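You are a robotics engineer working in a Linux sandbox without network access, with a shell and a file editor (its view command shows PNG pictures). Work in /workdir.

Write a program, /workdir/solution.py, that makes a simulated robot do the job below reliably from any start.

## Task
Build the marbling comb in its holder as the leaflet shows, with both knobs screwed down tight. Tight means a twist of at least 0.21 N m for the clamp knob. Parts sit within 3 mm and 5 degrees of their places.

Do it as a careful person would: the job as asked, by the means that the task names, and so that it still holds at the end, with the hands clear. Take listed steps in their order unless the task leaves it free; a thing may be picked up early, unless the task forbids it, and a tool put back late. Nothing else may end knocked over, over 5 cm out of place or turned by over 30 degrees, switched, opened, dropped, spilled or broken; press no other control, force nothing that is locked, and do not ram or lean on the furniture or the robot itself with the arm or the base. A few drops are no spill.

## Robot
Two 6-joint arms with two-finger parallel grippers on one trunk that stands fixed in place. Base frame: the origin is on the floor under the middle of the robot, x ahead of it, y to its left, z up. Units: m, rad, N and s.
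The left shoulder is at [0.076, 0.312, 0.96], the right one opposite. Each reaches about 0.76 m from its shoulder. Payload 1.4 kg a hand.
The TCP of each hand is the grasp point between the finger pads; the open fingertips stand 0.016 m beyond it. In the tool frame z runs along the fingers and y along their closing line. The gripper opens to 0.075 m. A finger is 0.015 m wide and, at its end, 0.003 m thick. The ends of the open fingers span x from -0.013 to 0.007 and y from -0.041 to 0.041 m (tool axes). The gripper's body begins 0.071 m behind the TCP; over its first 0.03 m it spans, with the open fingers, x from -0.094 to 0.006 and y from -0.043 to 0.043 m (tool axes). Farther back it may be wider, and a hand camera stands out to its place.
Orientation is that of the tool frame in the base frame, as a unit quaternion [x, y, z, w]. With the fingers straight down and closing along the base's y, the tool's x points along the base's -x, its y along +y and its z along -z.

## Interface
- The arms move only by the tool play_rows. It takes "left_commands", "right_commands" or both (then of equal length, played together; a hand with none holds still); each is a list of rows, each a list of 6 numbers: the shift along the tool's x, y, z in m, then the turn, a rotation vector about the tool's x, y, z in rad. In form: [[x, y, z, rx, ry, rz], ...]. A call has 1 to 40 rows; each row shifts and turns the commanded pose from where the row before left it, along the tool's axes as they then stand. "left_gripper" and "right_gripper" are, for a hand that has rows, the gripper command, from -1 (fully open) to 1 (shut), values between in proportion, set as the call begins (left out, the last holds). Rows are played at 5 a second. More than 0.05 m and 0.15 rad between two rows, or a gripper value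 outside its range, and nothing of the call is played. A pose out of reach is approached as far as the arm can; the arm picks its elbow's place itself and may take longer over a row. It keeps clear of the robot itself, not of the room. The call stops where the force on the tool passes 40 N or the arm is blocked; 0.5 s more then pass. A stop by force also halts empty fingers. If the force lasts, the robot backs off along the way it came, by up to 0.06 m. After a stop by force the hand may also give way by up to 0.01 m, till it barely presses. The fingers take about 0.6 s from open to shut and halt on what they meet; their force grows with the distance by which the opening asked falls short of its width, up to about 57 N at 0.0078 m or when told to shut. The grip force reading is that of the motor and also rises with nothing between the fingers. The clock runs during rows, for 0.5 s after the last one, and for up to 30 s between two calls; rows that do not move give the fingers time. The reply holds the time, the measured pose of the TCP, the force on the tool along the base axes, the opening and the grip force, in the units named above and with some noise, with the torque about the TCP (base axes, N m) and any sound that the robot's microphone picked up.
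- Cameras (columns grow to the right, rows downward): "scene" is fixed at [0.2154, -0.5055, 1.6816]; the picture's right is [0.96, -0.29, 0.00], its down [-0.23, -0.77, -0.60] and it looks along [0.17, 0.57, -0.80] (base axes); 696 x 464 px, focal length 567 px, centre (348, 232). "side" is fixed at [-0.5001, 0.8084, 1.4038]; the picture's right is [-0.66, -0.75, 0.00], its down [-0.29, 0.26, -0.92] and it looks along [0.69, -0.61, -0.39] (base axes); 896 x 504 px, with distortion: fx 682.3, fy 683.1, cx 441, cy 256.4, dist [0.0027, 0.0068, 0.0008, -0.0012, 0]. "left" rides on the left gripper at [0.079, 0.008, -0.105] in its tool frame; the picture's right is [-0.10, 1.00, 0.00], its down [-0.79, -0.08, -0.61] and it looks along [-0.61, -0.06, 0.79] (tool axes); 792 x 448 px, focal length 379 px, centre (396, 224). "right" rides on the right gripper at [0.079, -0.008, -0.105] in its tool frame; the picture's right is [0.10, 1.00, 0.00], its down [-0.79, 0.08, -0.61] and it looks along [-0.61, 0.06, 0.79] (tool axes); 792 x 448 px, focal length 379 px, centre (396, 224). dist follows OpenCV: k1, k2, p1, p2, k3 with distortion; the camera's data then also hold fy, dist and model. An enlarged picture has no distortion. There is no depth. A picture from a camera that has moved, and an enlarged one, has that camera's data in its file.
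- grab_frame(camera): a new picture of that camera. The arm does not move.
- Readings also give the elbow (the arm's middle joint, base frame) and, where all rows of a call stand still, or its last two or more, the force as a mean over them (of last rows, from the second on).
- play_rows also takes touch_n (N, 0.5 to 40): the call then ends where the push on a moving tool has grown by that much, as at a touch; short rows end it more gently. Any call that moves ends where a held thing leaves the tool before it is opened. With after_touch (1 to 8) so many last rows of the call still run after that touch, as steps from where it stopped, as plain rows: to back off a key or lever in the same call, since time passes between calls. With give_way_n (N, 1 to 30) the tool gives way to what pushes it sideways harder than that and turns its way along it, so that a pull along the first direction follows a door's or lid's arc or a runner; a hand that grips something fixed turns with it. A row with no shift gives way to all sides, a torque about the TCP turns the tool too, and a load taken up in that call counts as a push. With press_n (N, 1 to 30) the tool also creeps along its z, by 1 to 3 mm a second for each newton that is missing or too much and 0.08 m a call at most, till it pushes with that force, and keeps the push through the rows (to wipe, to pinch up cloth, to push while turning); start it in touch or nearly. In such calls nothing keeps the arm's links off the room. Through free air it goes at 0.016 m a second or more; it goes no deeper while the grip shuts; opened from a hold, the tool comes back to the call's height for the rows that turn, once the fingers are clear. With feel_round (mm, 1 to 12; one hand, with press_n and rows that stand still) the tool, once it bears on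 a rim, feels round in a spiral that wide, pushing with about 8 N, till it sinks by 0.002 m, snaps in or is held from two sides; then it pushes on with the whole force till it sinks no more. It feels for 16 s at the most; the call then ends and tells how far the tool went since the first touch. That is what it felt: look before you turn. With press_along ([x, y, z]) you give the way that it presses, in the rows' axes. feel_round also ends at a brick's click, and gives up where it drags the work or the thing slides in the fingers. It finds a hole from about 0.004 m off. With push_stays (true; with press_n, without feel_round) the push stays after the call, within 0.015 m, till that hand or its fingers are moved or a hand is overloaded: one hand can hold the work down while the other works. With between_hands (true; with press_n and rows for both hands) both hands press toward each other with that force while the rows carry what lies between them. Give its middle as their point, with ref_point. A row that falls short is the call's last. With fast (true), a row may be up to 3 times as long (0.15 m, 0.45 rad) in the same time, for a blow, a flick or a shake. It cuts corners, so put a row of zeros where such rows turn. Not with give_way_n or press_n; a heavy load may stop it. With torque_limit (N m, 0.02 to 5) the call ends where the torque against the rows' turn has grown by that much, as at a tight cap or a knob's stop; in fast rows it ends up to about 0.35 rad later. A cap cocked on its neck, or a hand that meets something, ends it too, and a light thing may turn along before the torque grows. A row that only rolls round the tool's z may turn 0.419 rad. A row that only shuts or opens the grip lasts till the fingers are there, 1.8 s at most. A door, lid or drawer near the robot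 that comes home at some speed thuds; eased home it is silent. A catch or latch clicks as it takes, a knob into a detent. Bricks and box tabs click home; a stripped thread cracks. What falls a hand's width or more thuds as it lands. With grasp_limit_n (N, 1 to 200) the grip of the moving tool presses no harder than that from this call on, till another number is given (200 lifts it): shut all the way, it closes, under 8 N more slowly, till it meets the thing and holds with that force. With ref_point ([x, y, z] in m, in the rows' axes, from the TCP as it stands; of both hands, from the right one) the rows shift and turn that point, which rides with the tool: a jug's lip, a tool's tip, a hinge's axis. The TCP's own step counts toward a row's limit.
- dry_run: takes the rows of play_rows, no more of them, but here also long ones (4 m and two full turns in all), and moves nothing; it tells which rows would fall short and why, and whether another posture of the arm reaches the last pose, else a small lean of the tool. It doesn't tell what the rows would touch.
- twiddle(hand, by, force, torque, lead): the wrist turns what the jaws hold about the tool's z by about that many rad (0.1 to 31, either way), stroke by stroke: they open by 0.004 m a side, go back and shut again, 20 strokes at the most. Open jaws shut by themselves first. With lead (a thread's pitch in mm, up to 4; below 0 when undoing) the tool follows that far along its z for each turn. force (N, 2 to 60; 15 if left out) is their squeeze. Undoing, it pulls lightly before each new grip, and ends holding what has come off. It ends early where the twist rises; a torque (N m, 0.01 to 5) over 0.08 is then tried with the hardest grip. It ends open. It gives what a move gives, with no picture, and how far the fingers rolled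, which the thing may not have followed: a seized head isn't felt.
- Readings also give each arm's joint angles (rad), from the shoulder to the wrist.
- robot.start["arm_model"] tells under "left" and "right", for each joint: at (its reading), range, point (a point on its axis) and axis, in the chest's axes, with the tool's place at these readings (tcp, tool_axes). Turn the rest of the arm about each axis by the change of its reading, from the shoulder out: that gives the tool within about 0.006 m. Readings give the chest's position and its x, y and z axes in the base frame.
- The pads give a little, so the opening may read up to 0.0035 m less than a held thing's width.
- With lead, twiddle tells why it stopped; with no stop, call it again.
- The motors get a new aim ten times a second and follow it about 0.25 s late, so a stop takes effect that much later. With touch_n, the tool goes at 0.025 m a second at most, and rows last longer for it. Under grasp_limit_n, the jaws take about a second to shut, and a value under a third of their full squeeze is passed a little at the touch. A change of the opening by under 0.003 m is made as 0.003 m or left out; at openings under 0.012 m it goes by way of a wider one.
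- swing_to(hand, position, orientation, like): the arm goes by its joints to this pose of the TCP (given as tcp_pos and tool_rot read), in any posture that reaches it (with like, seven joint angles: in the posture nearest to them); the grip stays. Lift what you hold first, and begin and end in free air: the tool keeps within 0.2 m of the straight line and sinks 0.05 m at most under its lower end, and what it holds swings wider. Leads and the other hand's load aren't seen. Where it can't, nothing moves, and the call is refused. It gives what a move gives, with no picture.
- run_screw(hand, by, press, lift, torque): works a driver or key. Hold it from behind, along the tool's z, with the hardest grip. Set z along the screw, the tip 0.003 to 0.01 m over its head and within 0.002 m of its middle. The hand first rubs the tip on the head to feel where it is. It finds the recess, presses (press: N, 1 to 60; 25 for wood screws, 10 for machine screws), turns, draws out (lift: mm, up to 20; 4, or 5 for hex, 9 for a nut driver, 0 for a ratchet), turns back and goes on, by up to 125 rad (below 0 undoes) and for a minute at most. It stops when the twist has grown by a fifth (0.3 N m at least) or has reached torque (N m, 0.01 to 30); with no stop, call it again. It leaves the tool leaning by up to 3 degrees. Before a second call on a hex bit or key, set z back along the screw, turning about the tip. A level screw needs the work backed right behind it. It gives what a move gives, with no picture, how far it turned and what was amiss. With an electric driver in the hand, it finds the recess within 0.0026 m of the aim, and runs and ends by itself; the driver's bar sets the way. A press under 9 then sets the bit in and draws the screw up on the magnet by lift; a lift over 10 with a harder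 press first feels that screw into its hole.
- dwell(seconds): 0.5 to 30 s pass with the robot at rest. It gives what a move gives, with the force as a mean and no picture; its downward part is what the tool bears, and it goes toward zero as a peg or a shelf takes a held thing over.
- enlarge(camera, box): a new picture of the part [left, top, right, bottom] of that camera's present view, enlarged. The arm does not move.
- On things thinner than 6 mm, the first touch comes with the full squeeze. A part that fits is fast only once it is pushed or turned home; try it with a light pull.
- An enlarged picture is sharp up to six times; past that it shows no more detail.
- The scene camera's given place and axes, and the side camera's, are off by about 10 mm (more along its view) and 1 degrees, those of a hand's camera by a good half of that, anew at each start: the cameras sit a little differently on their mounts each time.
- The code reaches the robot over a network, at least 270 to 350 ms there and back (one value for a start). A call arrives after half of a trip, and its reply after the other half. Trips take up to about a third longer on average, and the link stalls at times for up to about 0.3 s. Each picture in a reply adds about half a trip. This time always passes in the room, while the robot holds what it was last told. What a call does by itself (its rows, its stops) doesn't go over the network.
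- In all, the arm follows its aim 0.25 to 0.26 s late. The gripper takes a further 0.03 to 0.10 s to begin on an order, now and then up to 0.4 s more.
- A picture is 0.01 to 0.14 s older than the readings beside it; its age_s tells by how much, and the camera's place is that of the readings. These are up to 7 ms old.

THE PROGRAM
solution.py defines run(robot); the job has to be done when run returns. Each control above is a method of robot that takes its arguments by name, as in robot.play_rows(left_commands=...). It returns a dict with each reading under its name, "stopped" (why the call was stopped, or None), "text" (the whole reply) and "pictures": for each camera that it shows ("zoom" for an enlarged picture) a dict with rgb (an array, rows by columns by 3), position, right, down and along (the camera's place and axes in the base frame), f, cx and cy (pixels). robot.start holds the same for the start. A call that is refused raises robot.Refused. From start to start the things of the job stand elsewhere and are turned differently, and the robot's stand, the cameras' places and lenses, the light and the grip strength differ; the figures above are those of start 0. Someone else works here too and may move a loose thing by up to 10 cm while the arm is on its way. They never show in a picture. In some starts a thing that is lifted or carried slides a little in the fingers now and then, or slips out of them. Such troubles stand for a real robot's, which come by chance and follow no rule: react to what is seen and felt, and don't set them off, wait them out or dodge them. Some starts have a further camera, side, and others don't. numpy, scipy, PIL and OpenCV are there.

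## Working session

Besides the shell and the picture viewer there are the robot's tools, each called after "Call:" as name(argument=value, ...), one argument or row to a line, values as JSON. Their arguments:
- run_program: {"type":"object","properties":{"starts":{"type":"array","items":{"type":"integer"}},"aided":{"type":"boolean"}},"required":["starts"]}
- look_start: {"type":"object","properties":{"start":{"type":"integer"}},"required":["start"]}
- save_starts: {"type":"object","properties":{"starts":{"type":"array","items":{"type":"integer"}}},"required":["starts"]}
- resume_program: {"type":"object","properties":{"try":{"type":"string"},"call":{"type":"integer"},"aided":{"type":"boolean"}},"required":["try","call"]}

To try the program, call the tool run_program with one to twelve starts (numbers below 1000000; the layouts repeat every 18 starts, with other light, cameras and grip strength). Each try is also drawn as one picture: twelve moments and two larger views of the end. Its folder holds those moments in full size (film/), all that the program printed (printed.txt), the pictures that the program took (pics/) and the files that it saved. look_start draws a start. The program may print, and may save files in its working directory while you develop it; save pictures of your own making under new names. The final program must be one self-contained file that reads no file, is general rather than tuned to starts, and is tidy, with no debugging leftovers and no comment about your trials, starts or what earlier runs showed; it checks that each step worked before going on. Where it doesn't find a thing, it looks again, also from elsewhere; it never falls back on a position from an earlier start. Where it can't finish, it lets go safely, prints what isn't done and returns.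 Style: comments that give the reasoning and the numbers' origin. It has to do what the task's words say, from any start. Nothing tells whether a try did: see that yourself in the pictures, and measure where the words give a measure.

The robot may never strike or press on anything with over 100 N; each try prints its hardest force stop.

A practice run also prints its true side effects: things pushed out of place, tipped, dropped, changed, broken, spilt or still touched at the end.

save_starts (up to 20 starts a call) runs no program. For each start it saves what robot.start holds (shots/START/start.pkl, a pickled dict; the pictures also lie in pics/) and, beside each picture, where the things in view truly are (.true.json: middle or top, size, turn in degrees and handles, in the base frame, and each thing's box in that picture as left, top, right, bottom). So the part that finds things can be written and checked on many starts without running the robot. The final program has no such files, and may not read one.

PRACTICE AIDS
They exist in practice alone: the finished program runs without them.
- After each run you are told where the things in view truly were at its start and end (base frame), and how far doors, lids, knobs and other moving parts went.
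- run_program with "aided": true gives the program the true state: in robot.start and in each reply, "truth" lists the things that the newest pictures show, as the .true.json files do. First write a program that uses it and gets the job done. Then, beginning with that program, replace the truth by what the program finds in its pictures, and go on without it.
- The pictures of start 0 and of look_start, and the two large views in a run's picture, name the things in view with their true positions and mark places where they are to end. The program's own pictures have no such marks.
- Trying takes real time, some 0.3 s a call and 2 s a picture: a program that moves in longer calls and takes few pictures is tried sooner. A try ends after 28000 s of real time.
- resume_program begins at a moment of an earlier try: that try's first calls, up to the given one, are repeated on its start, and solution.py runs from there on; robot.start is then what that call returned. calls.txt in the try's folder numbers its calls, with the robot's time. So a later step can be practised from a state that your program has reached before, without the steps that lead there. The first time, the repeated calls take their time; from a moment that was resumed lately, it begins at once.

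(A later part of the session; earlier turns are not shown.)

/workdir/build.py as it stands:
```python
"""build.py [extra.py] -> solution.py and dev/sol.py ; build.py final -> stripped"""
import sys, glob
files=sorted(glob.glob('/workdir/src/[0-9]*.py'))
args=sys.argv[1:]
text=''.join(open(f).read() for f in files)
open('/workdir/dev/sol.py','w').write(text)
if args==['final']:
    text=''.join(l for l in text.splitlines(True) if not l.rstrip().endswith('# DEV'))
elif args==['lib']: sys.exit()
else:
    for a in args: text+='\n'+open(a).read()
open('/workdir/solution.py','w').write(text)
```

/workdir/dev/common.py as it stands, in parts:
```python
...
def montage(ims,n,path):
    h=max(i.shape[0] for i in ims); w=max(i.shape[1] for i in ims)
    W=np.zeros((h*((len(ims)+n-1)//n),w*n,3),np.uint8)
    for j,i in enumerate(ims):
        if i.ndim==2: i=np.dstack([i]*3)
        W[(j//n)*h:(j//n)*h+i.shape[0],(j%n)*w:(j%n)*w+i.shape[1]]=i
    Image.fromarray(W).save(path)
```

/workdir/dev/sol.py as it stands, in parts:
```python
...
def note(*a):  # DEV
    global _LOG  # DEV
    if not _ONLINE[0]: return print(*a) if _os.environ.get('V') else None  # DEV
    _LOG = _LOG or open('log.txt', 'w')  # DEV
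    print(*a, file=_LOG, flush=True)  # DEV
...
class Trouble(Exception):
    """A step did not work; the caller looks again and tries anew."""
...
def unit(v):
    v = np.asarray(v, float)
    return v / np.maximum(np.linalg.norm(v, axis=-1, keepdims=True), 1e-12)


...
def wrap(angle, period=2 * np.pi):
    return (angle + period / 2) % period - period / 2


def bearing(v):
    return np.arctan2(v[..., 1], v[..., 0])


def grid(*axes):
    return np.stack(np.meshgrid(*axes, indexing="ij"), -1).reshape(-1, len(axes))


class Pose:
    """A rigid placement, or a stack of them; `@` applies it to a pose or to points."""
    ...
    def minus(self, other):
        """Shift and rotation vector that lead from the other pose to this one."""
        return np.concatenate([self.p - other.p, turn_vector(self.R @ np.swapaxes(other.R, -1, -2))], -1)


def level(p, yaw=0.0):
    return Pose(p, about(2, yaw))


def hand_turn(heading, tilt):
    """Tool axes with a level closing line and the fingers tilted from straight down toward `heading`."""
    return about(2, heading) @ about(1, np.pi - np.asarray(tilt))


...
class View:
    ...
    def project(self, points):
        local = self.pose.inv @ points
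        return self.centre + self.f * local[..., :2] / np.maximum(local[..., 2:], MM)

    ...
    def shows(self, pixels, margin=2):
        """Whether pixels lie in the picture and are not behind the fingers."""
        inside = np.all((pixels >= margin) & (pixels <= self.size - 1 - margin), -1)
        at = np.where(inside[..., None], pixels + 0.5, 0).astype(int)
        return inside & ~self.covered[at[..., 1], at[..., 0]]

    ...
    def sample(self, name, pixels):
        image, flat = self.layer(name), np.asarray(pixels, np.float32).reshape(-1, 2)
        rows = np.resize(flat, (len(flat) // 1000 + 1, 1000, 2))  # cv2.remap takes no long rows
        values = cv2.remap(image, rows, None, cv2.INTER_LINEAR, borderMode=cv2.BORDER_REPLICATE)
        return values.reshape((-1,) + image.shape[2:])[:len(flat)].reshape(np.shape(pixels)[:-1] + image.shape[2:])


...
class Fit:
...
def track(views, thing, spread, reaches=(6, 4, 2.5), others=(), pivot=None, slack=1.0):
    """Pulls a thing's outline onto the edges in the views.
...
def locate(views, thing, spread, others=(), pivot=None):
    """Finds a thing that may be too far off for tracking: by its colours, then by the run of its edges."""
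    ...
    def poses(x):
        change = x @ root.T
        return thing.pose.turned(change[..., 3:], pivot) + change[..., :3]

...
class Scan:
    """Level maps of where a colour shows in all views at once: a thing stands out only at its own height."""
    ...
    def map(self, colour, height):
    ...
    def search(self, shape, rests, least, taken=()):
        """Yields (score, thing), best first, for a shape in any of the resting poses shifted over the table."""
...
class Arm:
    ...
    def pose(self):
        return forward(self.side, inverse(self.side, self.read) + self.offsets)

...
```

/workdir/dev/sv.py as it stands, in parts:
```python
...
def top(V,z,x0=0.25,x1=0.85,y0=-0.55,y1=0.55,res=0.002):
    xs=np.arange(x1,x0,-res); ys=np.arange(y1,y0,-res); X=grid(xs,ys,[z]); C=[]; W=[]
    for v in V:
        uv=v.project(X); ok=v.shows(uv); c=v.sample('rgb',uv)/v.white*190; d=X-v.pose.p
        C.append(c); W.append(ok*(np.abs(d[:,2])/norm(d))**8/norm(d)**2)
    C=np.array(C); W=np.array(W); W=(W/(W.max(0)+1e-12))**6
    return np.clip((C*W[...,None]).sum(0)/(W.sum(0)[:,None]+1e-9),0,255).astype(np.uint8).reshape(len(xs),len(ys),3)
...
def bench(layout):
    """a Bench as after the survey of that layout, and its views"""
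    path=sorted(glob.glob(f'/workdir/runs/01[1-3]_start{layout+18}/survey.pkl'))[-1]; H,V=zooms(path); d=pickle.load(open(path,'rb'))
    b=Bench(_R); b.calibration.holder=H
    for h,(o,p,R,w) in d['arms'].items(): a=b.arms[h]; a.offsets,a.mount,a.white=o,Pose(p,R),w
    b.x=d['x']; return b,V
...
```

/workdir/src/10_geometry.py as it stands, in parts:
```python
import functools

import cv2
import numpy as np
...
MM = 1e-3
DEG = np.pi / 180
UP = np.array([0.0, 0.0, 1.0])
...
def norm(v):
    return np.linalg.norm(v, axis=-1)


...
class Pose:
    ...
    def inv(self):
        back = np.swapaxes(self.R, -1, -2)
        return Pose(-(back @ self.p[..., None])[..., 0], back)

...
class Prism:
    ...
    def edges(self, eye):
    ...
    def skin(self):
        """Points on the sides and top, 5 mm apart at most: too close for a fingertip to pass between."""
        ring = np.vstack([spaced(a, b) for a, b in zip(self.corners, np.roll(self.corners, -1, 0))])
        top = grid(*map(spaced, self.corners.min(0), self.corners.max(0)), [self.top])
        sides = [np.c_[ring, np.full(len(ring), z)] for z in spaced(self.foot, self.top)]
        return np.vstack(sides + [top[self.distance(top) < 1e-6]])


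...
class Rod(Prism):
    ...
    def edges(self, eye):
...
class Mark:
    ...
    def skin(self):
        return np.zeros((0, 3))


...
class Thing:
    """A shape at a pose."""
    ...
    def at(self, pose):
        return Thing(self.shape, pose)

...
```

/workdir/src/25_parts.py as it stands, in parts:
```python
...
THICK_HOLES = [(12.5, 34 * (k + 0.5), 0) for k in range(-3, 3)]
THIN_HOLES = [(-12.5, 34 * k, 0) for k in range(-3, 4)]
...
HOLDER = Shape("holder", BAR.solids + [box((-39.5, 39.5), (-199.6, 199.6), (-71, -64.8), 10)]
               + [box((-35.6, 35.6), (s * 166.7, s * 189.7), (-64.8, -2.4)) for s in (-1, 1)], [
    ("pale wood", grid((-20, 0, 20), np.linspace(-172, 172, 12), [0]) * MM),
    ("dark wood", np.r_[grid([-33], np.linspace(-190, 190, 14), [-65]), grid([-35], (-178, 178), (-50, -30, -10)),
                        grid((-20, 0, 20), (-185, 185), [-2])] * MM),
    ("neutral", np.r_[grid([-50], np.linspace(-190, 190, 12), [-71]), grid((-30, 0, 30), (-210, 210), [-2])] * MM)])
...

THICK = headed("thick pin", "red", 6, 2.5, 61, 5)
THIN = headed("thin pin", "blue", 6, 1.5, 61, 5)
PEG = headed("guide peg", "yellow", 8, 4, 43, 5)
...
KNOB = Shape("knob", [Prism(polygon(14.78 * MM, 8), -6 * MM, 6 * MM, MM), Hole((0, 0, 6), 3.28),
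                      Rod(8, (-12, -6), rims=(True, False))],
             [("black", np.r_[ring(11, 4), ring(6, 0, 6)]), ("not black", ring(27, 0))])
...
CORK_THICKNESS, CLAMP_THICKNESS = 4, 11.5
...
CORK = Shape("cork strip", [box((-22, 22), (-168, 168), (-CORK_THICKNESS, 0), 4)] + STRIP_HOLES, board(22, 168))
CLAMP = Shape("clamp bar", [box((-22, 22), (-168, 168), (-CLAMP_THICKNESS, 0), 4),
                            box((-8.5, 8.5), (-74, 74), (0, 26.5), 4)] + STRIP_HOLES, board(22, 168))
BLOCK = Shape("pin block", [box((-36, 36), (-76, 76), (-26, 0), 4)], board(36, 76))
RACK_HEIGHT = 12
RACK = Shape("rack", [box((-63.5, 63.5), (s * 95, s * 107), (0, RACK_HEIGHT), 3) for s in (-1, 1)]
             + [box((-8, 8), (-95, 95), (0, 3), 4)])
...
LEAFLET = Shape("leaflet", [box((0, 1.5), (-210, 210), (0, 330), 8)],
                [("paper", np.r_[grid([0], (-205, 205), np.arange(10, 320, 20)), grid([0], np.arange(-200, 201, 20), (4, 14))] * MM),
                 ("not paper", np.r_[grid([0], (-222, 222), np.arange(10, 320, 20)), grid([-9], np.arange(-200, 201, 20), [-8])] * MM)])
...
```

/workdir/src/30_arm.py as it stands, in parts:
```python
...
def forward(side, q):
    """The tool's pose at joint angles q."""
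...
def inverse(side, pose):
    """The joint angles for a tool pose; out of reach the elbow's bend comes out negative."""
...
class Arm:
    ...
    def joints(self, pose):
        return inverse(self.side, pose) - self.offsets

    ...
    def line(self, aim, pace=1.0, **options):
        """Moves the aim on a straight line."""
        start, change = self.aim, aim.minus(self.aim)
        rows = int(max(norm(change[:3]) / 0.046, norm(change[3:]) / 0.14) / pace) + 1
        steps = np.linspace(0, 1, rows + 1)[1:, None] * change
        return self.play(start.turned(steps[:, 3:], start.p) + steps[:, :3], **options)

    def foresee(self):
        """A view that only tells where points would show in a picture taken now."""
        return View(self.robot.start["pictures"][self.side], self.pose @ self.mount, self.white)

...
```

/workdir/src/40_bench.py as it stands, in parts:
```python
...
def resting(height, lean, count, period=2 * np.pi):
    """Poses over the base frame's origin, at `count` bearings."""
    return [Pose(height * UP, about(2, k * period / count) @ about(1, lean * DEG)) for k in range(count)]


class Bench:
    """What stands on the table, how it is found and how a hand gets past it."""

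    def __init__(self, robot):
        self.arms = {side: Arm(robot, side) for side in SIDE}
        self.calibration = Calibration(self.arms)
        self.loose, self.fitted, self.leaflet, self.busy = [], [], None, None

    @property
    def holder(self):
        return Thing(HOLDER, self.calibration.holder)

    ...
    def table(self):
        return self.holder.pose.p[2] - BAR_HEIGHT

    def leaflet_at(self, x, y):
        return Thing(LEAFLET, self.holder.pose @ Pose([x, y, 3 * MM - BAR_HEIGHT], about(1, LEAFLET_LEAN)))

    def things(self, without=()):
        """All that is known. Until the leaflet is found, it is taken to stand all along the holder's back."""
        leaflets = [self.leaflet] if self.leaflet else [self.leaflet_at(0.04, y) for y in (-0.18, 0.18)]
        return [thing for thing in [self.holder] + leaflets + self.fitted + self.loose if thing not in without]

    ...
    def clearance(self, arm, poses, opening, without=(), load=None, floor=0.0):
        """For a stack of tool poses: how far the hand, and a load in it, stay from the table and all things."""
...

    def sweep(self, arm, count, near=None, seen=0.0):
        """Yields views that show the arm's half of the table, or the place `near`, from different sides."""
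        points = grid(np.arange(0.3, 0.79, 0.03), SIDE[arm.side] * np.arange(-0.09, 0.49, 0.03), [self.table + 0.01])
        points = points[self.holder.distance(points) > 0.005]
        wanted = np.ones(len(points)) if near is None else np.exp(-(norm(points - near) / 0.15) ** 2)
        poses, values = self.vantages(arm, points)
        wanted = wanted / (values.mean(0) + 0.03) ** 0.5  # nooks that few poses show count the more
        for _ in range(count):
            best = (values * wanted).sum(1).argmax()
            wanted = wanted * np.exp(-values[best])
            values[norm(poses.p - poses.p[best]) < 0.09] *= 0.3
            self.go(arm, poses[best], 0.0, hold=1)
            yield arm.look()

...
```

```bash
cd /workdir
python - <<'E'
p='/workdir/src/40_bench.py'; s=open(p).read()
s=s.replace("def sweep(self, arm, count, near=None, seen=0.0):","def sweep(self, arm, count, near=None):")
s+='''
    # ------------------------------------------------------------ finding things

    def scan(self, views):
        screens = [self.holder.pose @ HOLDER.solids[k].skin() for k in (0, -1, -2)]  # the bar and its two posts
        return Scan(views, screens + [self.leaflet.pose @ LEAFLET.skin])

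    def candidates(self, scan, shape, taken=()):
        """Yields (score, thing) for the places where a part may be, best first, fitted to the views' edges."""
        rests = [rest + self.table * UP for rest in RESTS[shape]]
        small = len(shape.skin) < 500
        for score, thing in scan.search(shape, rests, 0.08 if small else 0.3, taken):
            spread = [3 * MM, 3 * MM, 1.5 * MM, DEG, DEG, 12 * DEG] if small else [4 * MM, 4 * MM, 2 * MM, 0.5 * DEG, 0.5 * DEG, 2 * DEG]
            fit = track(scan.views, thing, spread, (3, 2) if small else (8, 5, 3, 2), [self.holder], thing.pose.p)
            note("candidate", shape.name, round(score, 2), round(fit.share, 2), fit.count, (self.holder.pose.inv @ fit.pose.p / MM).round(), round(fit.pose.yaw / DEG))  # DEV
            yield score, thing.at(fit.pose)

    def find_things(self, views):
        """Fills in all that stands on the table from the survey's views."""
        spread = [0.022, 0.06, 0.5 * MM, 0.001, 0.001, 0.08]
        fits = [locate(views, self.leaflet_at(0.11, 0), spread, [self.holder]) for _ in range(2)]
        self.leaflet = Thing(LEAFLET, max(fits, key=lambda fit: fit.count).pose)
        scan = self.scan(views)
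        for shape, count in ((CORK, 2), (BLOCK, 2), (THICK, 6), (THIN, 7), (PEG, 2), (KNOB, 2)):
            taken = list(self.loose) if shape is BLOCK else []
            self.loose += [thing for _, thing in itertools.islice(self.candidates(scan, shape, taken), count)]
'''
open(p,'w').write(s)
p='/workdir/src/10_geometry.py'; s=open(p).read()
s=s.replace("import functools\n","import functools\nimport itertools\n")
open(p,'w').write(s)
p='/workdir/src/40_bench.py'; s=open(p).read()
s=s.replace('''class Bench:
''','''# How each part usually rests, with its origin's height over the table. A peg leans on its head and tip.
RESTS = {THICK: resting(59.5 * MM, 0, 1), THIN: resting(59.5 * MM, 0, 1), PEG: resting(7.5 * MM, 82, 24),
         KNOB: resting(12 * MM, 0, 2, np.pi / 4), BLOCK: resting(26 * MM, 0, 45, np.pi),
         CORK: resting(19 * MM, 0, 90, np.pi)}


class Bench:
''')
open(p,'w').write(s)
E
python build.py lib && cat > dev/t25.py <<'E'
from sv import *
import sys,time
out=[]
for s in map(int,sys.argv[1:]):
    b,V=bench(s); t0=time.time(); b.find_things(V); H=b.holder.pose
    pickle.dump([(t.shape.name,t.pose.p,t.pose.R) for t in b.loose+[b.leaflet]],open(f'/workdir/v/things{s}.pkl','wb'))
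    im=top(V,b.table+.008,.28,.82,-.48,.48,.0015).copy()
    for t in b.loose+[b.leaflet,b.holder]:
        P=t.pose@t.shape.skin
        if t is b.leaflet: P=P[P[:,2]<b.table+.01]
        uv=np.c_[(.48-P[:,1]),(.82-P[:,0])]/.0015
        cv2.polylines(im,[cv2.convexHull(uv.round().astype(np.int32))],True,{'thick pin':(255,0,0),'thin pin':(0,0,255)}.get(t.shape.name,(0,255,0)),1)
    cv2.putText(im,str(s),(5,20),0,.7,(255,0,255),2); out.append(im)
    print(s,H.p[:2].round(3),' '.join(f'{t.shape.name[:2]} {(H.inv@t.pose.p/MM)[:2].round().astype(int)} r{min(norm((t.pose.p-a.base)[:2]) for a in b.arms.values()):.2f}' for t in b.loose if t.shape in (PEG,KNOB)),round(time.time()-t0))
montage(out,3,f'/workdir/v/found{sys.argv[1]}.png')
E
cd dev && (python t25.py 0 1 2 3 4 5 6 7 8 & python t25.py 9 10 11 12 13 14 15 16 17; wait)
```

```text
0 [0.567 0.005] gu [-212 -254] r0.29 gu [ 30 216] r0.55 kn [ -75 -363] r0.42 kn [-24 305] r0.50 27
1 [0.625 0.068] gu [-134  324] r0.45 gu [-240  -77] r0.44 kn [126 323] r0.70 kn [ -66 -214] r0.52 23
2 [ 0.569 -0.086] gu [-56   9] r0.51 gu [ 134 -220] r0.64 kn [-237  295] r0.29 kn [ -54 -110] r0.46 25
3 [0.615 0.034] gu [-197 -319] r0.36 gu [-81  40] r0.52 kn [170 227] r0.72 kn [  55 -365] r0.61 28
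4 [ 0.563 -0.068] gu [-208 -151] r0.31 gu [-233  107] r0.38 kn [  38 -248] r0.54 kn [-119  443] r0.39 27
5 [ 0.563 -0.026] gu [-78 117] r0.47 gu [  20 -244] r0.52 kn [-10 347] r0.50 kn [  -2 -356] r0.50 27
6 [ 0.622 -0.009] gu [-54 -37] r0.57 gu [  59 -323] r0.63 kn [-184  365] r0.38 kn [ 50 -94] r0.65 26
7 [0.567 0.023] gu [-261   14] r0.36 gu [-19 307] r0.49 kn [  88 -284] r0.59 kn [ 93 343] r0.61 24
8 [0.581 0.077] gu [-178  232] r0.34 gu [  93 -135] r0.66 kn [-115  404] r0.45 kn [  83 -279] r0.61 28
9 [0.635 0.071] gu [-282  -45] r0.40 gu [134 296] r0.72 kn [ 107 -281] r0.68 kn [ 23 411] r0.63 28
10 [ 0.674 -0.081] gu [ -79 -211] r0.53 gu [-136  386] r0.48 kn [-24 401] r0.60 kn [  88 -304] r0.70 24
11 [ 0.578 -0.061] gu [-260  202] r0.30 gu [  42 -321] r0.57 kn [  90 -194] r0.61 kn [ 84 -52] r0.63 25
12 [ 0.675 -0.102] gu [-256  -63] r0.39 gu [-120  371] r0.51 kn [  -4 -298] r0.60 kn [ -5 411] r0.63 27
13 [ 0.628 -0.077] gu [-250 -306] r0.33 gu [ 58 311] r0.63 kn [  23 -355] r0.60 kn [ 70 -37] r0.66 27
14 [ 0.624 -0.057] gu [-22 246] r0.55 gu [ 78 -64] r0.67 kn [  31 -262] r0.60 kn [ 55 110] r0.66 27
15 [ 0.619 -0.023] gu [-252  108] r0.37 gu [-239 -240] r0.32 kn [-242 -347] r0.32 kn [-126  393] r0.44 26
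16 [0.624 0.012] gu [-260  226] r0.32 gu [ -62 -137] r0.53 kn [ 94 -10] r0.72 kn [ 51 260] r0.62 24
17 [ 0.619 -0.007] gu [-235  244] r0.33 gu [ -14 -241] r0.55 kn [ 126 -374] r0.70 kn [-53  44] r0.57 28
```

View /workdir/v/found0.png

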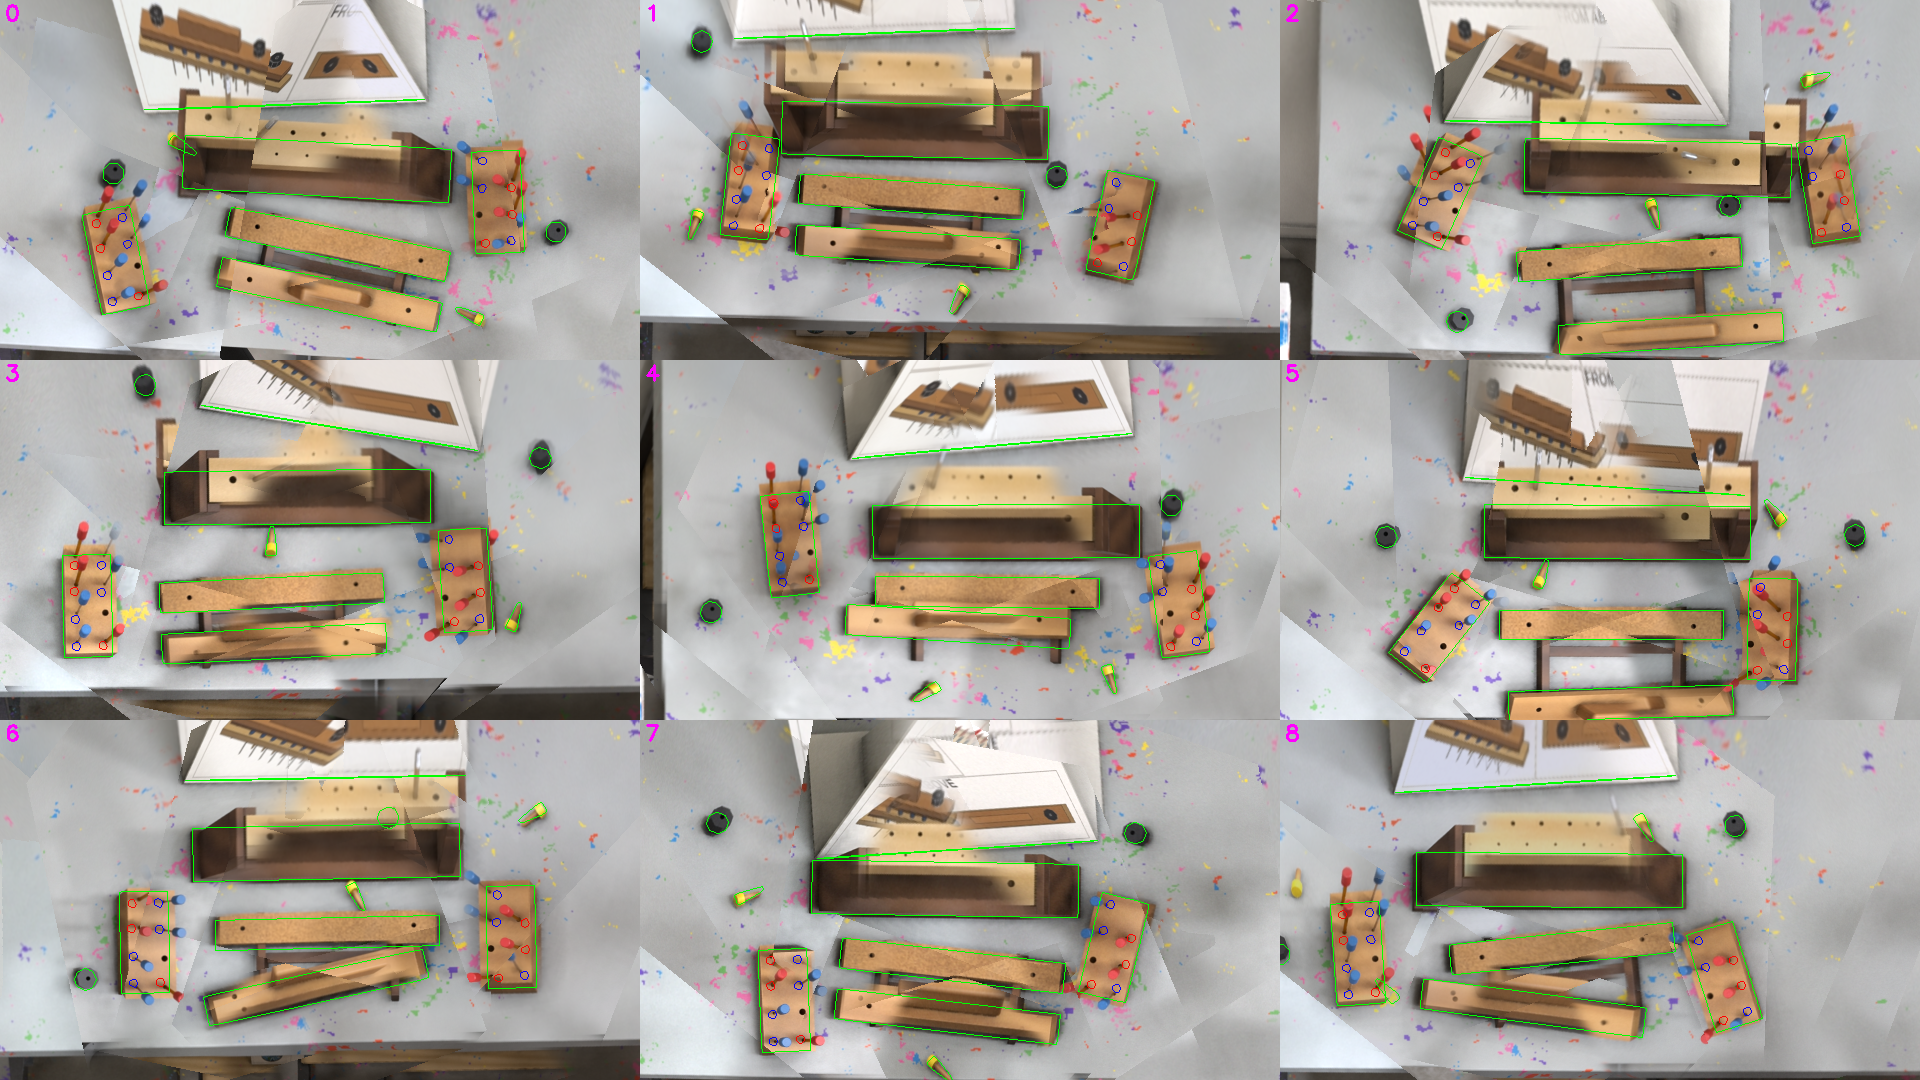

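View /workdir/v/found9.png

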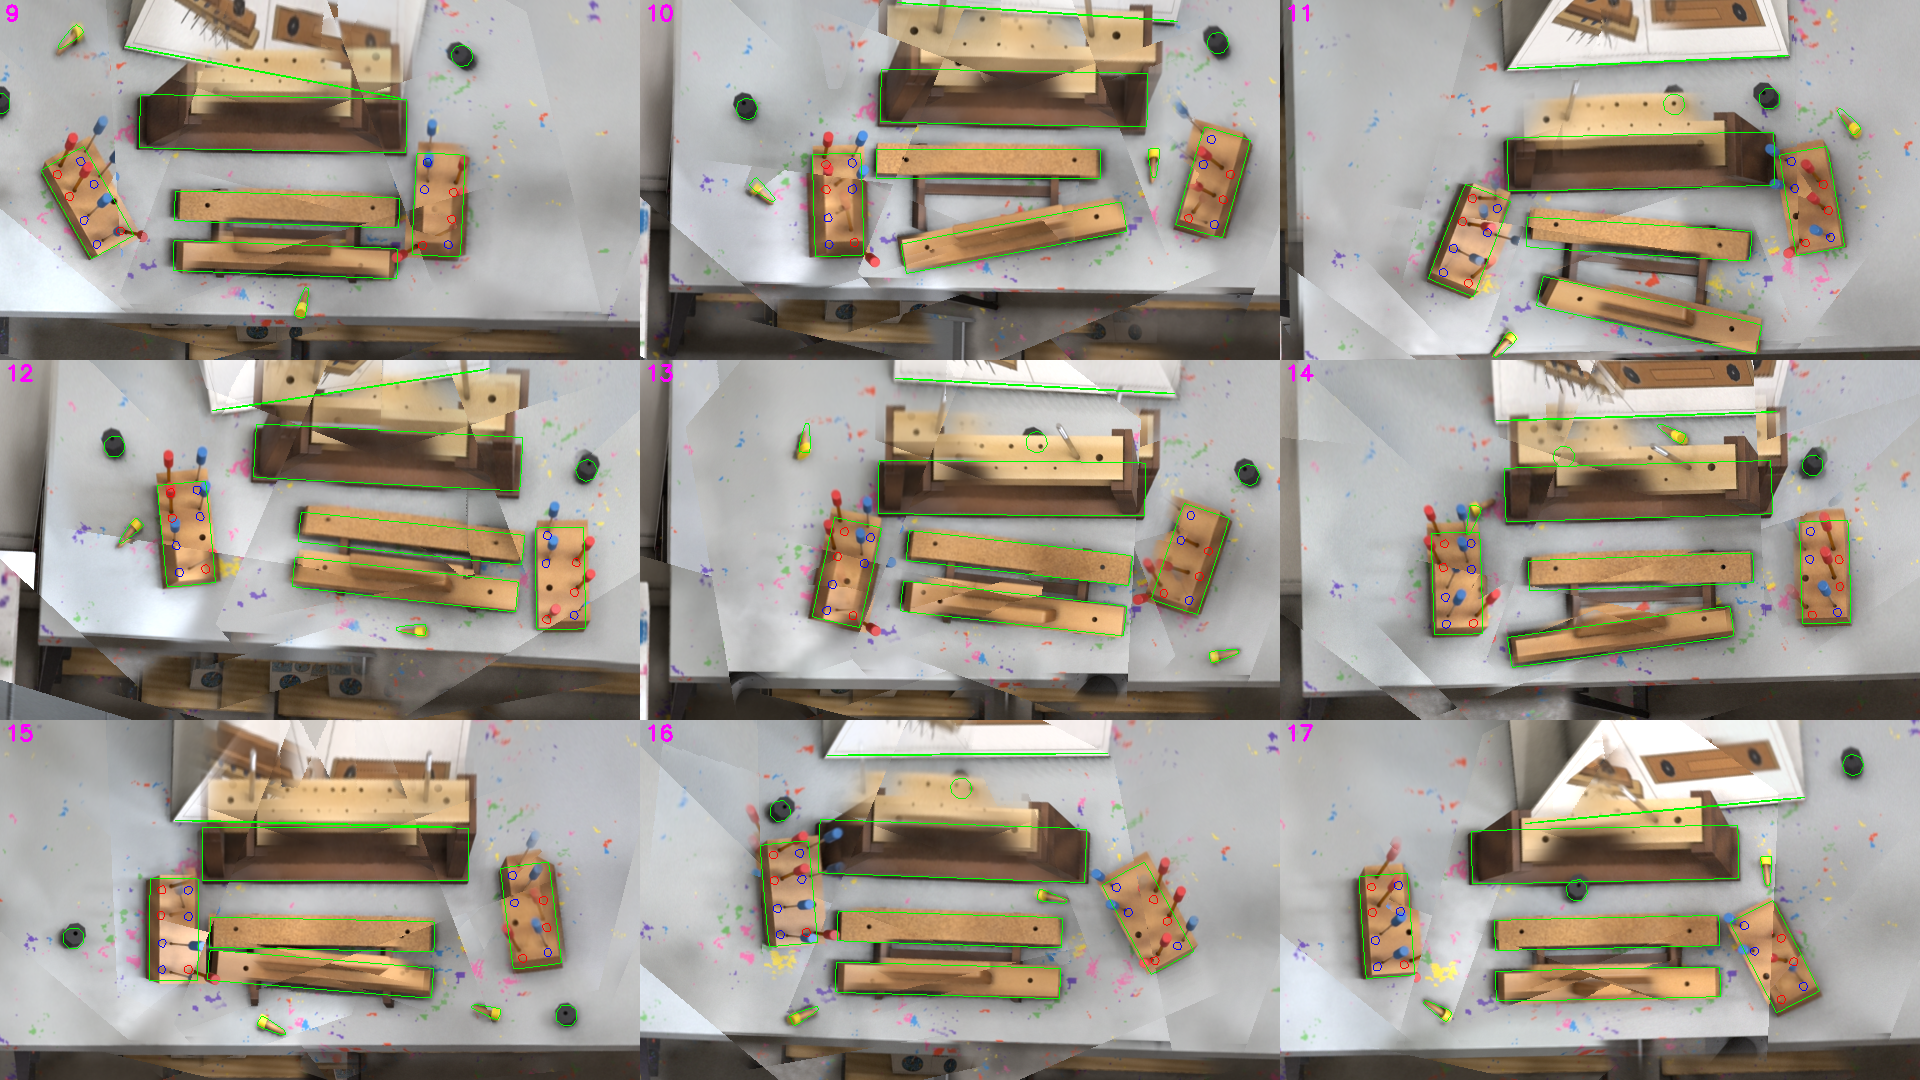

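```bash
cd /workdir
python - <<'E'
p='/workdir/src/40_bench.py'; s=open(p).read()
s=s.replace('''            self.loose += [thing for _, thing in itertools.islice(self.candidates(scan, shape, taken), count)]
''','''            self.loose += [thing for _, thing in itertools.islice(self.candidates(scan, shape, taken), count)]
            if shape is CORK:
                self.tell_strips(views)

    def tell_strips(self, views):
        """Of the two strips, the clamp bar is the one that shows a handle's edges. The rack lies under the cork."""
        if len(self.loose) < 2:
            raise Trouble("the cork strip and the clamp bar are not in sight")
        spread, fits = [2 * MM, 2 * MM, MM, 0.5 * DEG, 0.5 * DEG, DEG], {}
        for strip, (shape, thickness) in itertools.product(self.loose, ((CORK, CORK_THICKNESS), (CLAMP, CLAMP_THICKNESS))):
            guess = level(np.r_[strip.pose.p[:2], self.table + (RACK_HEIGHT + thickness) * MM], strip.pose.yaw)
            fits[strip, shape] = track(views, Thing(shape, guess), spread, (6, 4, 3, 2), [self.holder], guess.p)
        cork, clamp = sorted(self.loose, key=lambda strip: fits[strip, CLAMP].count - fits[strip, CORK].count)
        note("strips", [(k[1].name, round(f.share, 2), f.count) for k, f in fits.items()])  # DEV
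        self.loose = [Thing(CORK, fits[cork, CORK].pose), Thing(CLAMP, fits[clamp, CLAMP].pose)]
        under = level(np.r_[cork.pose.p[:2], self.table], wrap(cork.pose.yaw, np.pi))
        self.loose.append(Thing(RACK, under @ Pose([-38 * MM, 0, 0])))
''')
open(p,'w').write(s)
p='/workdir/src/30_arm.py'; s=open(p).read()
s=s.replace('''    def foresee(self):''','''    def shift(self, change, **options):
        """Moves the tool by a vector, keeping the strain with which the soft joints now follow their aim."""
        return self.line(self.aim_for(self.pose + change), **options)

    def aim_for(self, pose):
        """The aim that takes the tool to a pose if each joint trails its aim as it does now."""
        trail = inverse(self.side, self.aim) - inverse(self.side, self.read)
        return forward(self.side, self.joints(pose) + trail)

    def settle(self, goal, point=(0, 0, 0), within=(0.6 * MM, 1.2 * MM), tries=6, **options):
        """Corrects the aim till a point of the tool is where the goal pose has it, `within` (level, in height)."""
        for attempt in range(tries + 1):
            error = self.pose @ point - goal @ point
            note("settle", (error / MM).round(1), (self.pose.minus(goal)[3:] / DEG).round(1))  # DEV
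            if norm(error[:2]) < within[0] and abs(error[2]) < within[1]:
                return True
            if attempt == tries or self.line(self.aim_for(goal), hold=2, **options):
                return False

    def foresee(self):''')
open(p,'w').write(s)
E
cat > src/50_pins.py <<'E'


# ---------------------------------------------------------------- pins and pegs

HEAD_IN_HAND = np.array([0, 0, 7 * MM])  # near the fingertips, so that they end only 3 mm under the head
TILTS, TURNS = np.arange(20, 71, 5) * DEG, np.arange(-80, 81, 10) * DEG


def head_grip(tilt):
    """An upright pin in the frame of a tilted tool."""
    return Pose(HEAD_IN_HAND, np.swapaxes(hand_turn(0, tilt), -1, -2))


class Work(Bench):
    def rate(self, arm, poses, opening, lift, without=(), load=None):
        """How good tool poses are to come down to from `lift` above: 0 to 1, or below 0 if there is no room or reach."""
        leeway = np.minimum(arm.leeway(poses), arm.leeway(poses + lift * UP))
        score = np.minimum(leeway / 0.25, 1)
        for height in (0, lift / 3, lift):
            good = score > 0
            if good.any():
                gaps = self.clearance(arm, poses[good] + height * UP, opening, without, load)
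                score[good] = np.minimum(score[good], (gaps - 1.5 * MM) / (5 * MM))
        return score

    def rate_upright(self, arm, head, opening, lift, without=()):
        """For each of TILTS: the best rating of a grip on an upright head at a point, and the heading for it."""
        tilts, turns = grid(TILTS, TURNS).T
        headings = bearing(head - arm.base) + turns
        score = self.rate(arm, level(head, headings) @ head_grip(tilts).inv, opening, lift, without)
        score = (score - 0.1 * turns ** 2 * (score > 0.25)).reshape(len(TILTS), -1)
        return score.max(1), headings[score.argmax(1)]
E
python build.py lib && cat >> dev/sv.py <<'E'
def work(layout):
    """a Work with the things found (cached), and the survey's views"""
    b,V=bench(layout); b.__class__=Work; S={x.name:x for x in (THICK,THIN,PEG,KNOB,CORK,CLAMP,BLOCK,RACK,LEAFLET)}
    T=[Thing(S[n],Pose(p,R)) for n,p,R in pickle.load(open(f'/workdir/v/things{layout}.pkl','rb'))]
    b.loose,b.leaflet=T[:-1],T[-1]; return b,V
E
cat > dev/t26.py <<'E'
from sv import *
import sys,time
for s in map(int,sys.argv[1:]):
    b,V=work(s); t0=time.time(); H=b.holder.pose; out=f'{s}'
    strips=b.loose[:2]; rest=b.loose[2:]; b.loose=strips; b.tell_strips(V); out+=' cork x %.0f clamp x %.0f '%tuple((H.inv@t.pose.p)[0]/MM for t in b.loose[:2]); b.loose+=rest
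    pickle.dump([(t.shape.name,t.pose.p,t.pose.R) for t in b.loose+[b.leaflet]],open(f'/workdir/v/things{s}.pkl','wb'))
    for shape,holes in ((THICK,THICK_HOLES),(THIN,THIN_HOLES)):
        pins=sorted([t for t in b.loose if t.shape is shape],key=lambda t:t.pose.p[1]); out+=' |'
        for pin,hole in zip(pins,holes):
            arm=b.arms['left' if pin.pose.p[1]>H.p[1] else 'right']; head=H@(np.array(hole)*MM+5.5*MM*UP)
            a,_=b.rate_upright(arm,pin.pose.p,.026,.04,[pin]); c,_=b.rate_upright(arm,head+6*MM*UP,.02,.06)
            m=np.minimum(a,c)-.3*(TILTS-45*DEG)**2; k=m.argmax(); out+=f' {m[k]:.1f}@{TILTS[k]/DEG:.0f}'+('' if m[k]>.3 else f'({a.max():.1f},{c.max():.1f})')
            b.loose.remove(pin); b.fitted.append(pin.at(level(head)))
    print(out,round(time.time()-t0))
E
cd dev && (python t26.py 0 1 2 3 4 5 6 7 8 & python t26.py 9 10 11 12 13 14 15 16 17; wait)
```

```text
9 cork x -127 clamp x -203  | 0.2@65(1.0,0.2) 0.2@65(1.0,0.2) 0.2@60(1.0,0.2) 0.2@70(1.0,0.3) 0.2@50(1.0,0.2) 0.2@70(1.0,0.3) | 0.2@50(1.0,0.2) 0.2@50(1.0,0.2) 0.2@60(1.0,0.2) 0.3@50(1.0,0.3) 0.2@50(1.0,0.3) 0.3@50(1.0,0.3) 0.3@50(1.0,0.3) 4
10 cork x -98 clamp x -210  | 0.2@65(1.0,0.3) 0.2@55(1.0,0.3) 0.2@50(1.0,0.3) 0.2@70(1.0,0.3) 0.2@65(1.0,0.2) 0.2@70(1.0,0.3) | 0.3@50(1.0,0.3) 0.2@50(1.0,0.3) 0.2@50(1.0,0.3) 0.2@70(1.0,0.3) 0.2@70(1.0,0.3) 0.2@65(1.0,0.3) 0.3@50(1.0,0.3) 3
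11 cork x -230 clamp x -116  | 0.2@40(1.0,0.2) 0.2@50(1.0,0.2) 0.2@50(1.0,0.2) 0.2@60(1.0,0.2) 0.2@65(1.0,0.3) 0.2@50(1.0,0.3) | 0.3@50(1.0,0.3) 0.2@50(1.0,0.2) 0.3@50(1.0,0.3) 0.2@50(1.0,0.2) 0.2@55(1.0,0.3) 0.2@50(1.0,0.3) 0.2@50(1.0,0.3) 4
12 cork x -120 clamp x -188  | 0.2@65(1.0,0.3) 0.2@50(1.0,0.3) 0.2@50(1.0,0.3) -0.7@70(1.0,0.1) 0.2@65(1.0,0.2) 0.2@65(1.0,0.3) | 0.3@50(1.0,0.3) 0.2@50(1.0,0.3) 0.2@50(1.0,0.3) 0.0@65(1.0,0.3) 0.2@65(1.0,0.2) 0.2@65(1.0,0.3) 0.2@65(1.0,0.3) 3
13 cork x -105 clamp x -180  | 0.2@60(1.0,0.3) 0.2@50(1.0,0.3) 0.2@50(1.0,0.3) 0.2@60(1.0,0.3) 0.2@65(1.0,0.3) 0.2@65(1.0,0.3) | 0.2@50(1.0,0.3) 0.2@50(1.0,0.3) 0.3@50(1.0,0.3) 0.2@55(1.0,0.3) 0.2@65(1.0,0.3) 0.2@50(1.0,0.2) 0.3@50(1.0,0.3) 3
14 cork x -117 clamp x -217  | 0.2@60(1.0,0.3) 0.2@50(1.0,0.3) 0.2@50(1.0,0.3) 0.2@55(1.0,0.3) 0.2@50(1.0,0.3) 0.2@55(1.0,0.3) | 0.2@50(1.0,0.3) 0.2@50(1.0,0.2) 0.3@50(1.0,0.3) 0.2@55(1.0,0.3) 0.2@65(1.0,0.3) 0.2@50(1.0,0.3) 0.2@50(1.0,0.3) 4
15 cork x -121 clamp x -180  | 0.2@50(1.0,0.3) 0.2@50(1.0,0.3) 0.2@65(1.0,0.3) 0.2@60(1.0,0.3) 0.2@60(1.0,0.2) 0.2@50(1.0,0.3) | 0.2@50(1.0,0.3) 0.3@50(1.0,0.3) 0.2@55(1.0,0.3) 0.2@50(1.0,0.3) 0.2@50(1.0,0.2) 0.3@50(1.0,0.3) 0.2@50(1.0,0.3) 4
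16 cork x -118 clamp x -193  | 0.2@60(1.0,0.3) 0.2@65(1.0,0.2) 0.2@50(1.0,0.3) 0.2@60(1.0,0.3) 0.2@50(1.0,0.3) 0.2@50(1.0,0.3) | 0.2@50(1.0,0.3) 0.2@50(1.0,0.3) 0.2@50(1.0,0.3) 0.2@60(1.0,0.3) 0.2@50(1.0,0.3) 0.3@50(1.0,0.3) 0.2@50(1.0,0.3) 4
17 cork x -118 clamp x -194  | 0.2@50(1.0,0.3) 0.2@50(1.0,0.3) 0.2@65(1.0,0.3) 0.2@60(1.0,0.3) 0.2@60(1.0,0.2) 0.2@50(1.0,0.3) | 0.2@50(1.0,0.3) 0.3@50(1.0,0.3) 0.2@55(1.0,0.3) 0.2@50(1.0,0.3) 0.2@50(1.0,0.3) 0.3@50(1.0,0.3) 0.2@50(1.0,0.3) 4
0 cork x -111 clamp x -187  | 0.2@50(1.0,0.2) 0.2@50(1.0,0.2) 0.2@55(1.0,0.2) 0.2@65(1.0,0.3) 0.2@65(1.0,0.3) 0.2@50(1.0,0.3) | 0.3@50(1.0,0.3) 0.2@50(1.0,0.2) 0.2@50(1.0,0.2) 0.2@55(1.0,0.2) 0.2@55(1.0,0.3) 0.3@50(1.0,0.3) 0.2@50(1.0,0.2) 4
1 cork x -100 clamp x -176  | 0.2@55(1.0,0.3) 0.2@65(1.0,0.3) 0.2@55(1.0,0.3) 0.2@50(1.0,0.3) 0.2@55(1.0,0.3) 0.2@65(1.0,0.3) | 0.2@50(1.0,0.3) 0.2@50(1.0,0.2) 0.2@60(1.0,0.2) 0.2@50(1.0,0.3) 0.3@50(1.0,0.3) 0.2@50(1.0,0.3) 0.3@50(1.0,0.3) 3
2 cork x -247 clamp x -137  | 0.2@40(1.0,0.2) 0.2@50(1.0,0.2) 0.2@55(1.0,0.2) 0.2@60(1.0,0.3) 0.2@50(1.0,0.3) 0.2@50(1.0,0.3) | 0.3@50(1.0,0.3) 0.2@50(1.0,0.2) 0.3@50(1.0,0.3) 0.2@65(1.0,0.2) 0.2@55(1.0,0.3) 0.2@50(1.0,0.3) 0.2@50(1.0,0.2) 4
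3 cork x -142 clamp x -219  | 0.2@50(1.0,0.3) 0.2@55(1.0,0.2) 0.2@50(1.0,0.2) 0.2@65(1.0,0.3) 0.2@50(1.0,0.3) 0.2@50(1.0,0.3) | 0.2@50(1.0,0.3) 0.2@50(1.0,0.3) 0.2@50(1.0,0.2) 0.2@50(1.0,0.2) 0.2@55(1.0,0.3) 0.3@50(1.0,0.3) 0.2@50(1.0,0.3) 3
4 cork x -91 clamp x -141  | 0.2@55(1.0,0.2) 0.2@50(1.0,0.3) 0.2@55(1.0,0.2) 0.2@45(1.0,0.3) 0.2@65(1.0,0.3) 0.2@50(1.0,0.3) | 0.3@50(1.0,0.3) 0.2@50(1.0,0.3) 0.2@50(1.0,0.3) 0.2@50(1.0,0.2) 0.2@55(1.0,0.3) 0.2@50(1.0,0.3) 0.2@50(1.0,0.2) 4
5 cork x -257 clamp x -139  | 0.2@50(1.0,0.2) 0.2@60(1.0,0.2) 0.2@55(1.0,0.2) 0.2@50(1.0,0.3) 0.2@55(1.0,0.3) 0.2@40(1.0,0.2) | 0.3@50(1.0,0.3) 0.2@50(1.0,0.2) 0.2@55(1.0,0.2) 0.2@55(1.0,0.2) 0.2@50(1.0,0.3) 0.2@50(1.0,0.2) 0.3@50(1.0,0.3) 4
6 cork x -121 clamp x -201  | 0.2@50(1.0,0.3) 0.2@50(1.0,0.3) 0.2@65(1.0,0.3) 0.2@70(1.0,0.3) 0.2@60(1.0,0.2) 0.2@70(1.0,0.3) | 0.2@50(1.0,0.3) 0.3@50(1.0,0.3) 0.2@55(1.0,0.3) 0.2@50(1.0,0.3) 0.2@50(1.0,0.3) 0.3@50(1.0,0.3) 0.3@50(1.0,0.3) 4
7 cork x -115 clamp x -191  | 0.2@55(1.0,0.2) 0.2@55(1.0,0.3) 0.2@50(1.0,0.3) 0.2@50(1.0,0.3) 0.2@65(1.0,0.3) 0.2@70(1.0,0.3) | 0.3@50(1.0,0.3) 0.2@50(1.0,0.3) 0.2@50(1.0,0.3) 0.2@50(1.0,0.2) 0.2@55(1.0,0.3) 0.2@50(1.0,0.3) 0.2@50(1.0,0.3) 4
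8 cork x -103 clamp x -192  | 0.2@50(1.0,0.3) 0.2@50(1.0,0.3) 0.2@65(1.0,0.3) 0.2@50(1.0,0.3) 0.2@50(1.0,0.3) 0.2@40(1.0,0.3) | 0.2@50(1.0,0.3) 0.2@50(1.0,0.3) 0.2@55(1.0,0.3) 0.2@55(1.0,0.3) 0.3@50(1.0,0.3) 0.2@50(1.0,0.3) 0.2@50(1.0,0.3) 4
```

```bash
cd /workdir/dev && cat > t27.py <<'E'
from sv import *
for s in (2,5,11,4,6):
    b,V=work(s); b.loose=b.loose[:2]; b.tell_strips(V)
for s,side,hole in ((12,'left',THICK_HOLES[3]),(12,'left',THIN_HOLES[3]),(10,'left',THICK_HOLES[3]),(9,'right',THICK_HOLES[2])):
    b,V=work(s); arm=b.arms[side]; head=b.holder.pose@(np.array(hole)*MM+5.5*MM*UP); print(s,norm((head-arm.base)[:2]))
    for tilt in (55,60,65,70,75,80):
        hs=bearing(head-arm.base)+np.arange(-30,31,5)*DEG; P=level(head,hs)@head_grip(tilt*DEG).inv
        lw=np.minimum(arm.leeway(P+.01*UP),arm.leeway(P+.06*UP)); k=lw.argmax()
        print(' ',tilt,round(lw[k],2),(k-6)*5,[round(b.clearance(arm,P[k:k+1]+h*UP,.02)[0]/MM,1) for h in (.01,.02,.03)])
E
V=1 python t27.py
```

```text
strips [('cork strip', 0.48, 1516), ('clamp bar', 0.39, 1690), ('cork strip', 0.59, 2642), ('clamp bar', 0.52, 3130)]
strips [('cork strip', 0.51, 1616), ('clamp bar', 0.42, 1849), ('cork strip', 0.64, 3149), ('clamp bar', 0.56, 3721)]
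strips [('cork strip', 0.45, 1536), ('clamp bar', 0.46, 2102), ('cork strip', 0.48, 2055), ('clamp bar', 0.5, 2903)]
strips [('cork strip', 0.57, 2785), ('clamp bar', 0.44, 2884), ('cork strip', 0.4, 1834), ('clamp bar', 0.4, 2520)]
strips [('cork strip', 0.5, 2289), ('clamp bar', 0.47, 2913), ('cork strip', 0.37, 1413), ('clamp bar', 0.47, 2418)]
12 0.7367719501373852
  55 -0.7 0 [np.float64(5.1), np.float64(11.9), np.float64(19.2)]
  60 -0.56 0 [np.float64(5.3), np.float64(12.4), np.float64(19.9)]
  65 -0.3 0 [np.float64(5.6), np.float64(13.2), np.float64(20.6)]
  70 0.03 0 [np.float64(6.2), np.float64(14.1), np.float64(21.9)]
  75 0.19 0 [np.float64(-3.0), np.float64(6.9), np.float64(16.9)]
  80 0.27 0 [np.float64(-14.7), np.float64(-5.1), np.float64(4.8)]
12 0.7234528548376171
  55 -0.59 0 [np.float64(4.8), np.float64(12.1), np.float64(19.1)]
  60 -0.46 0 [np.float64(5.5), np.float64(12.6), np.float64(19.9)]
  65 0.03 0 [np.float64(5.9), np.float64(13.3), np.float64(20.7)]
  70 0.22 0 [np.float64(6.2), np.float64(14.1), np.float64(21.8)]
  75 0.34 0 [np.float64(-3.1), np.float64(6.8), np.float64(16.8)]
  80 0.4 0 [np.float64(-15.4), np.float64(-5.4), np.float64(4.5)]
10 0.7247648995904704
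  55 -0.6 0 [np.float64(5.1), np.float64(11.9), np.float64(19.2)]
  60 -0.47 0 [np.float64(5.4), np.float64(12.4), np.float64(19.9)]
  65 0.01 0 [np.float64(5.7), np.float64(13.2), np.float64(20.7)]
  70 0.2 0 [np.float64(6.3), np.float64(14.1), np.float64(21.9)]
  75 0.32 0 [np.float64(6.8), np.float64(15.2), np.float64(23.4)]
  80 0.39 0 [np.float64(-2.8), np.float64(7.1), np.float64(17.1)]
9 0.6858520846858969
  55 0.09 0 [np.float64(4.7), np.float64(12.0), np.float64(19.4)]
  60 0.29 0 [np.float64(5.1), np.float64(12.4), np.float64(19.7)]
  65 0.44 0 [np.float64(5.7), np.float64(13.1), np.float64(20.8)]
  70 0.56 0 [np.float64(6.4), np.float64(14.0), np.float64(22.0)]
  75 0.64 0 [np.float64(0.5), np.float64(8.7), np.float64(17.7)]
  80 0.69 0 [np.float64(-1.0), np.float64(3.1), np.float64(10.4)]
```

```bash
cd /workdir/dev && cat > t27.py <<'E'
from sv import *
for s in range(18):
    b,V=work(s); H=b.holder.pose; strips=sorted(b.loose[:2],key=lambda t:-t.pose.p[0]); out=[]
    for t in strips:
        P=t.pose@(grid((-15,15),np.arange(-160,161,2),[0])*MM); d=[]
        for v in V:
            uv=v.project(P); ok=v.shows(uv,5)&(norm(P-v.pose.p)<.33)&(v.sample('wood',uv)>.3)
            w=unit(v.project(P+1e-3*t.pose.R[:,1])-uv)*1.5
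            L=[v.sample('tint',uv+k*w)[:,2] for k in (-1,0,1)]
            d.append(np.abs(L[0]+L[2]-2*L[1])[ok])
        d=np.concatenate(d); out+=[len(d),round(float(np.median(d))*1000,1)]
    print(s,out)
E
python t27.py
```

```text
0 [307, 19.4, 595, 5.2]
1 [138, 22.0, 263, 3.9]
2 [221, 17.7, 209, 7.0]
3 [198, 19.8, 322, 7.2]
4 [219, 18.1, 378, 3.3]
5 [223, 20.2, 59, 6.4]
6 [127, 16.2, 212, 4.0]
7 [158, 21.8, 356, 8.1]
8 [147, 18.7, 388, 5.4]
9 [140, 16.7, 228, 4.4]
10 [184, 22.6, 337, 4.6]
11 [163, 21.8, 228, 8.6]
12 [144, 13.8, 302, 7.9]
13 [244, 20.2, 252, 5.4]
14 [264, 22.0, 418, 7.9]
15 [135, 23.2, 118, 3.9]
16 [126, 19.8, 267, 5.4]
17 [185, 17.6, 200, 5.6]
```

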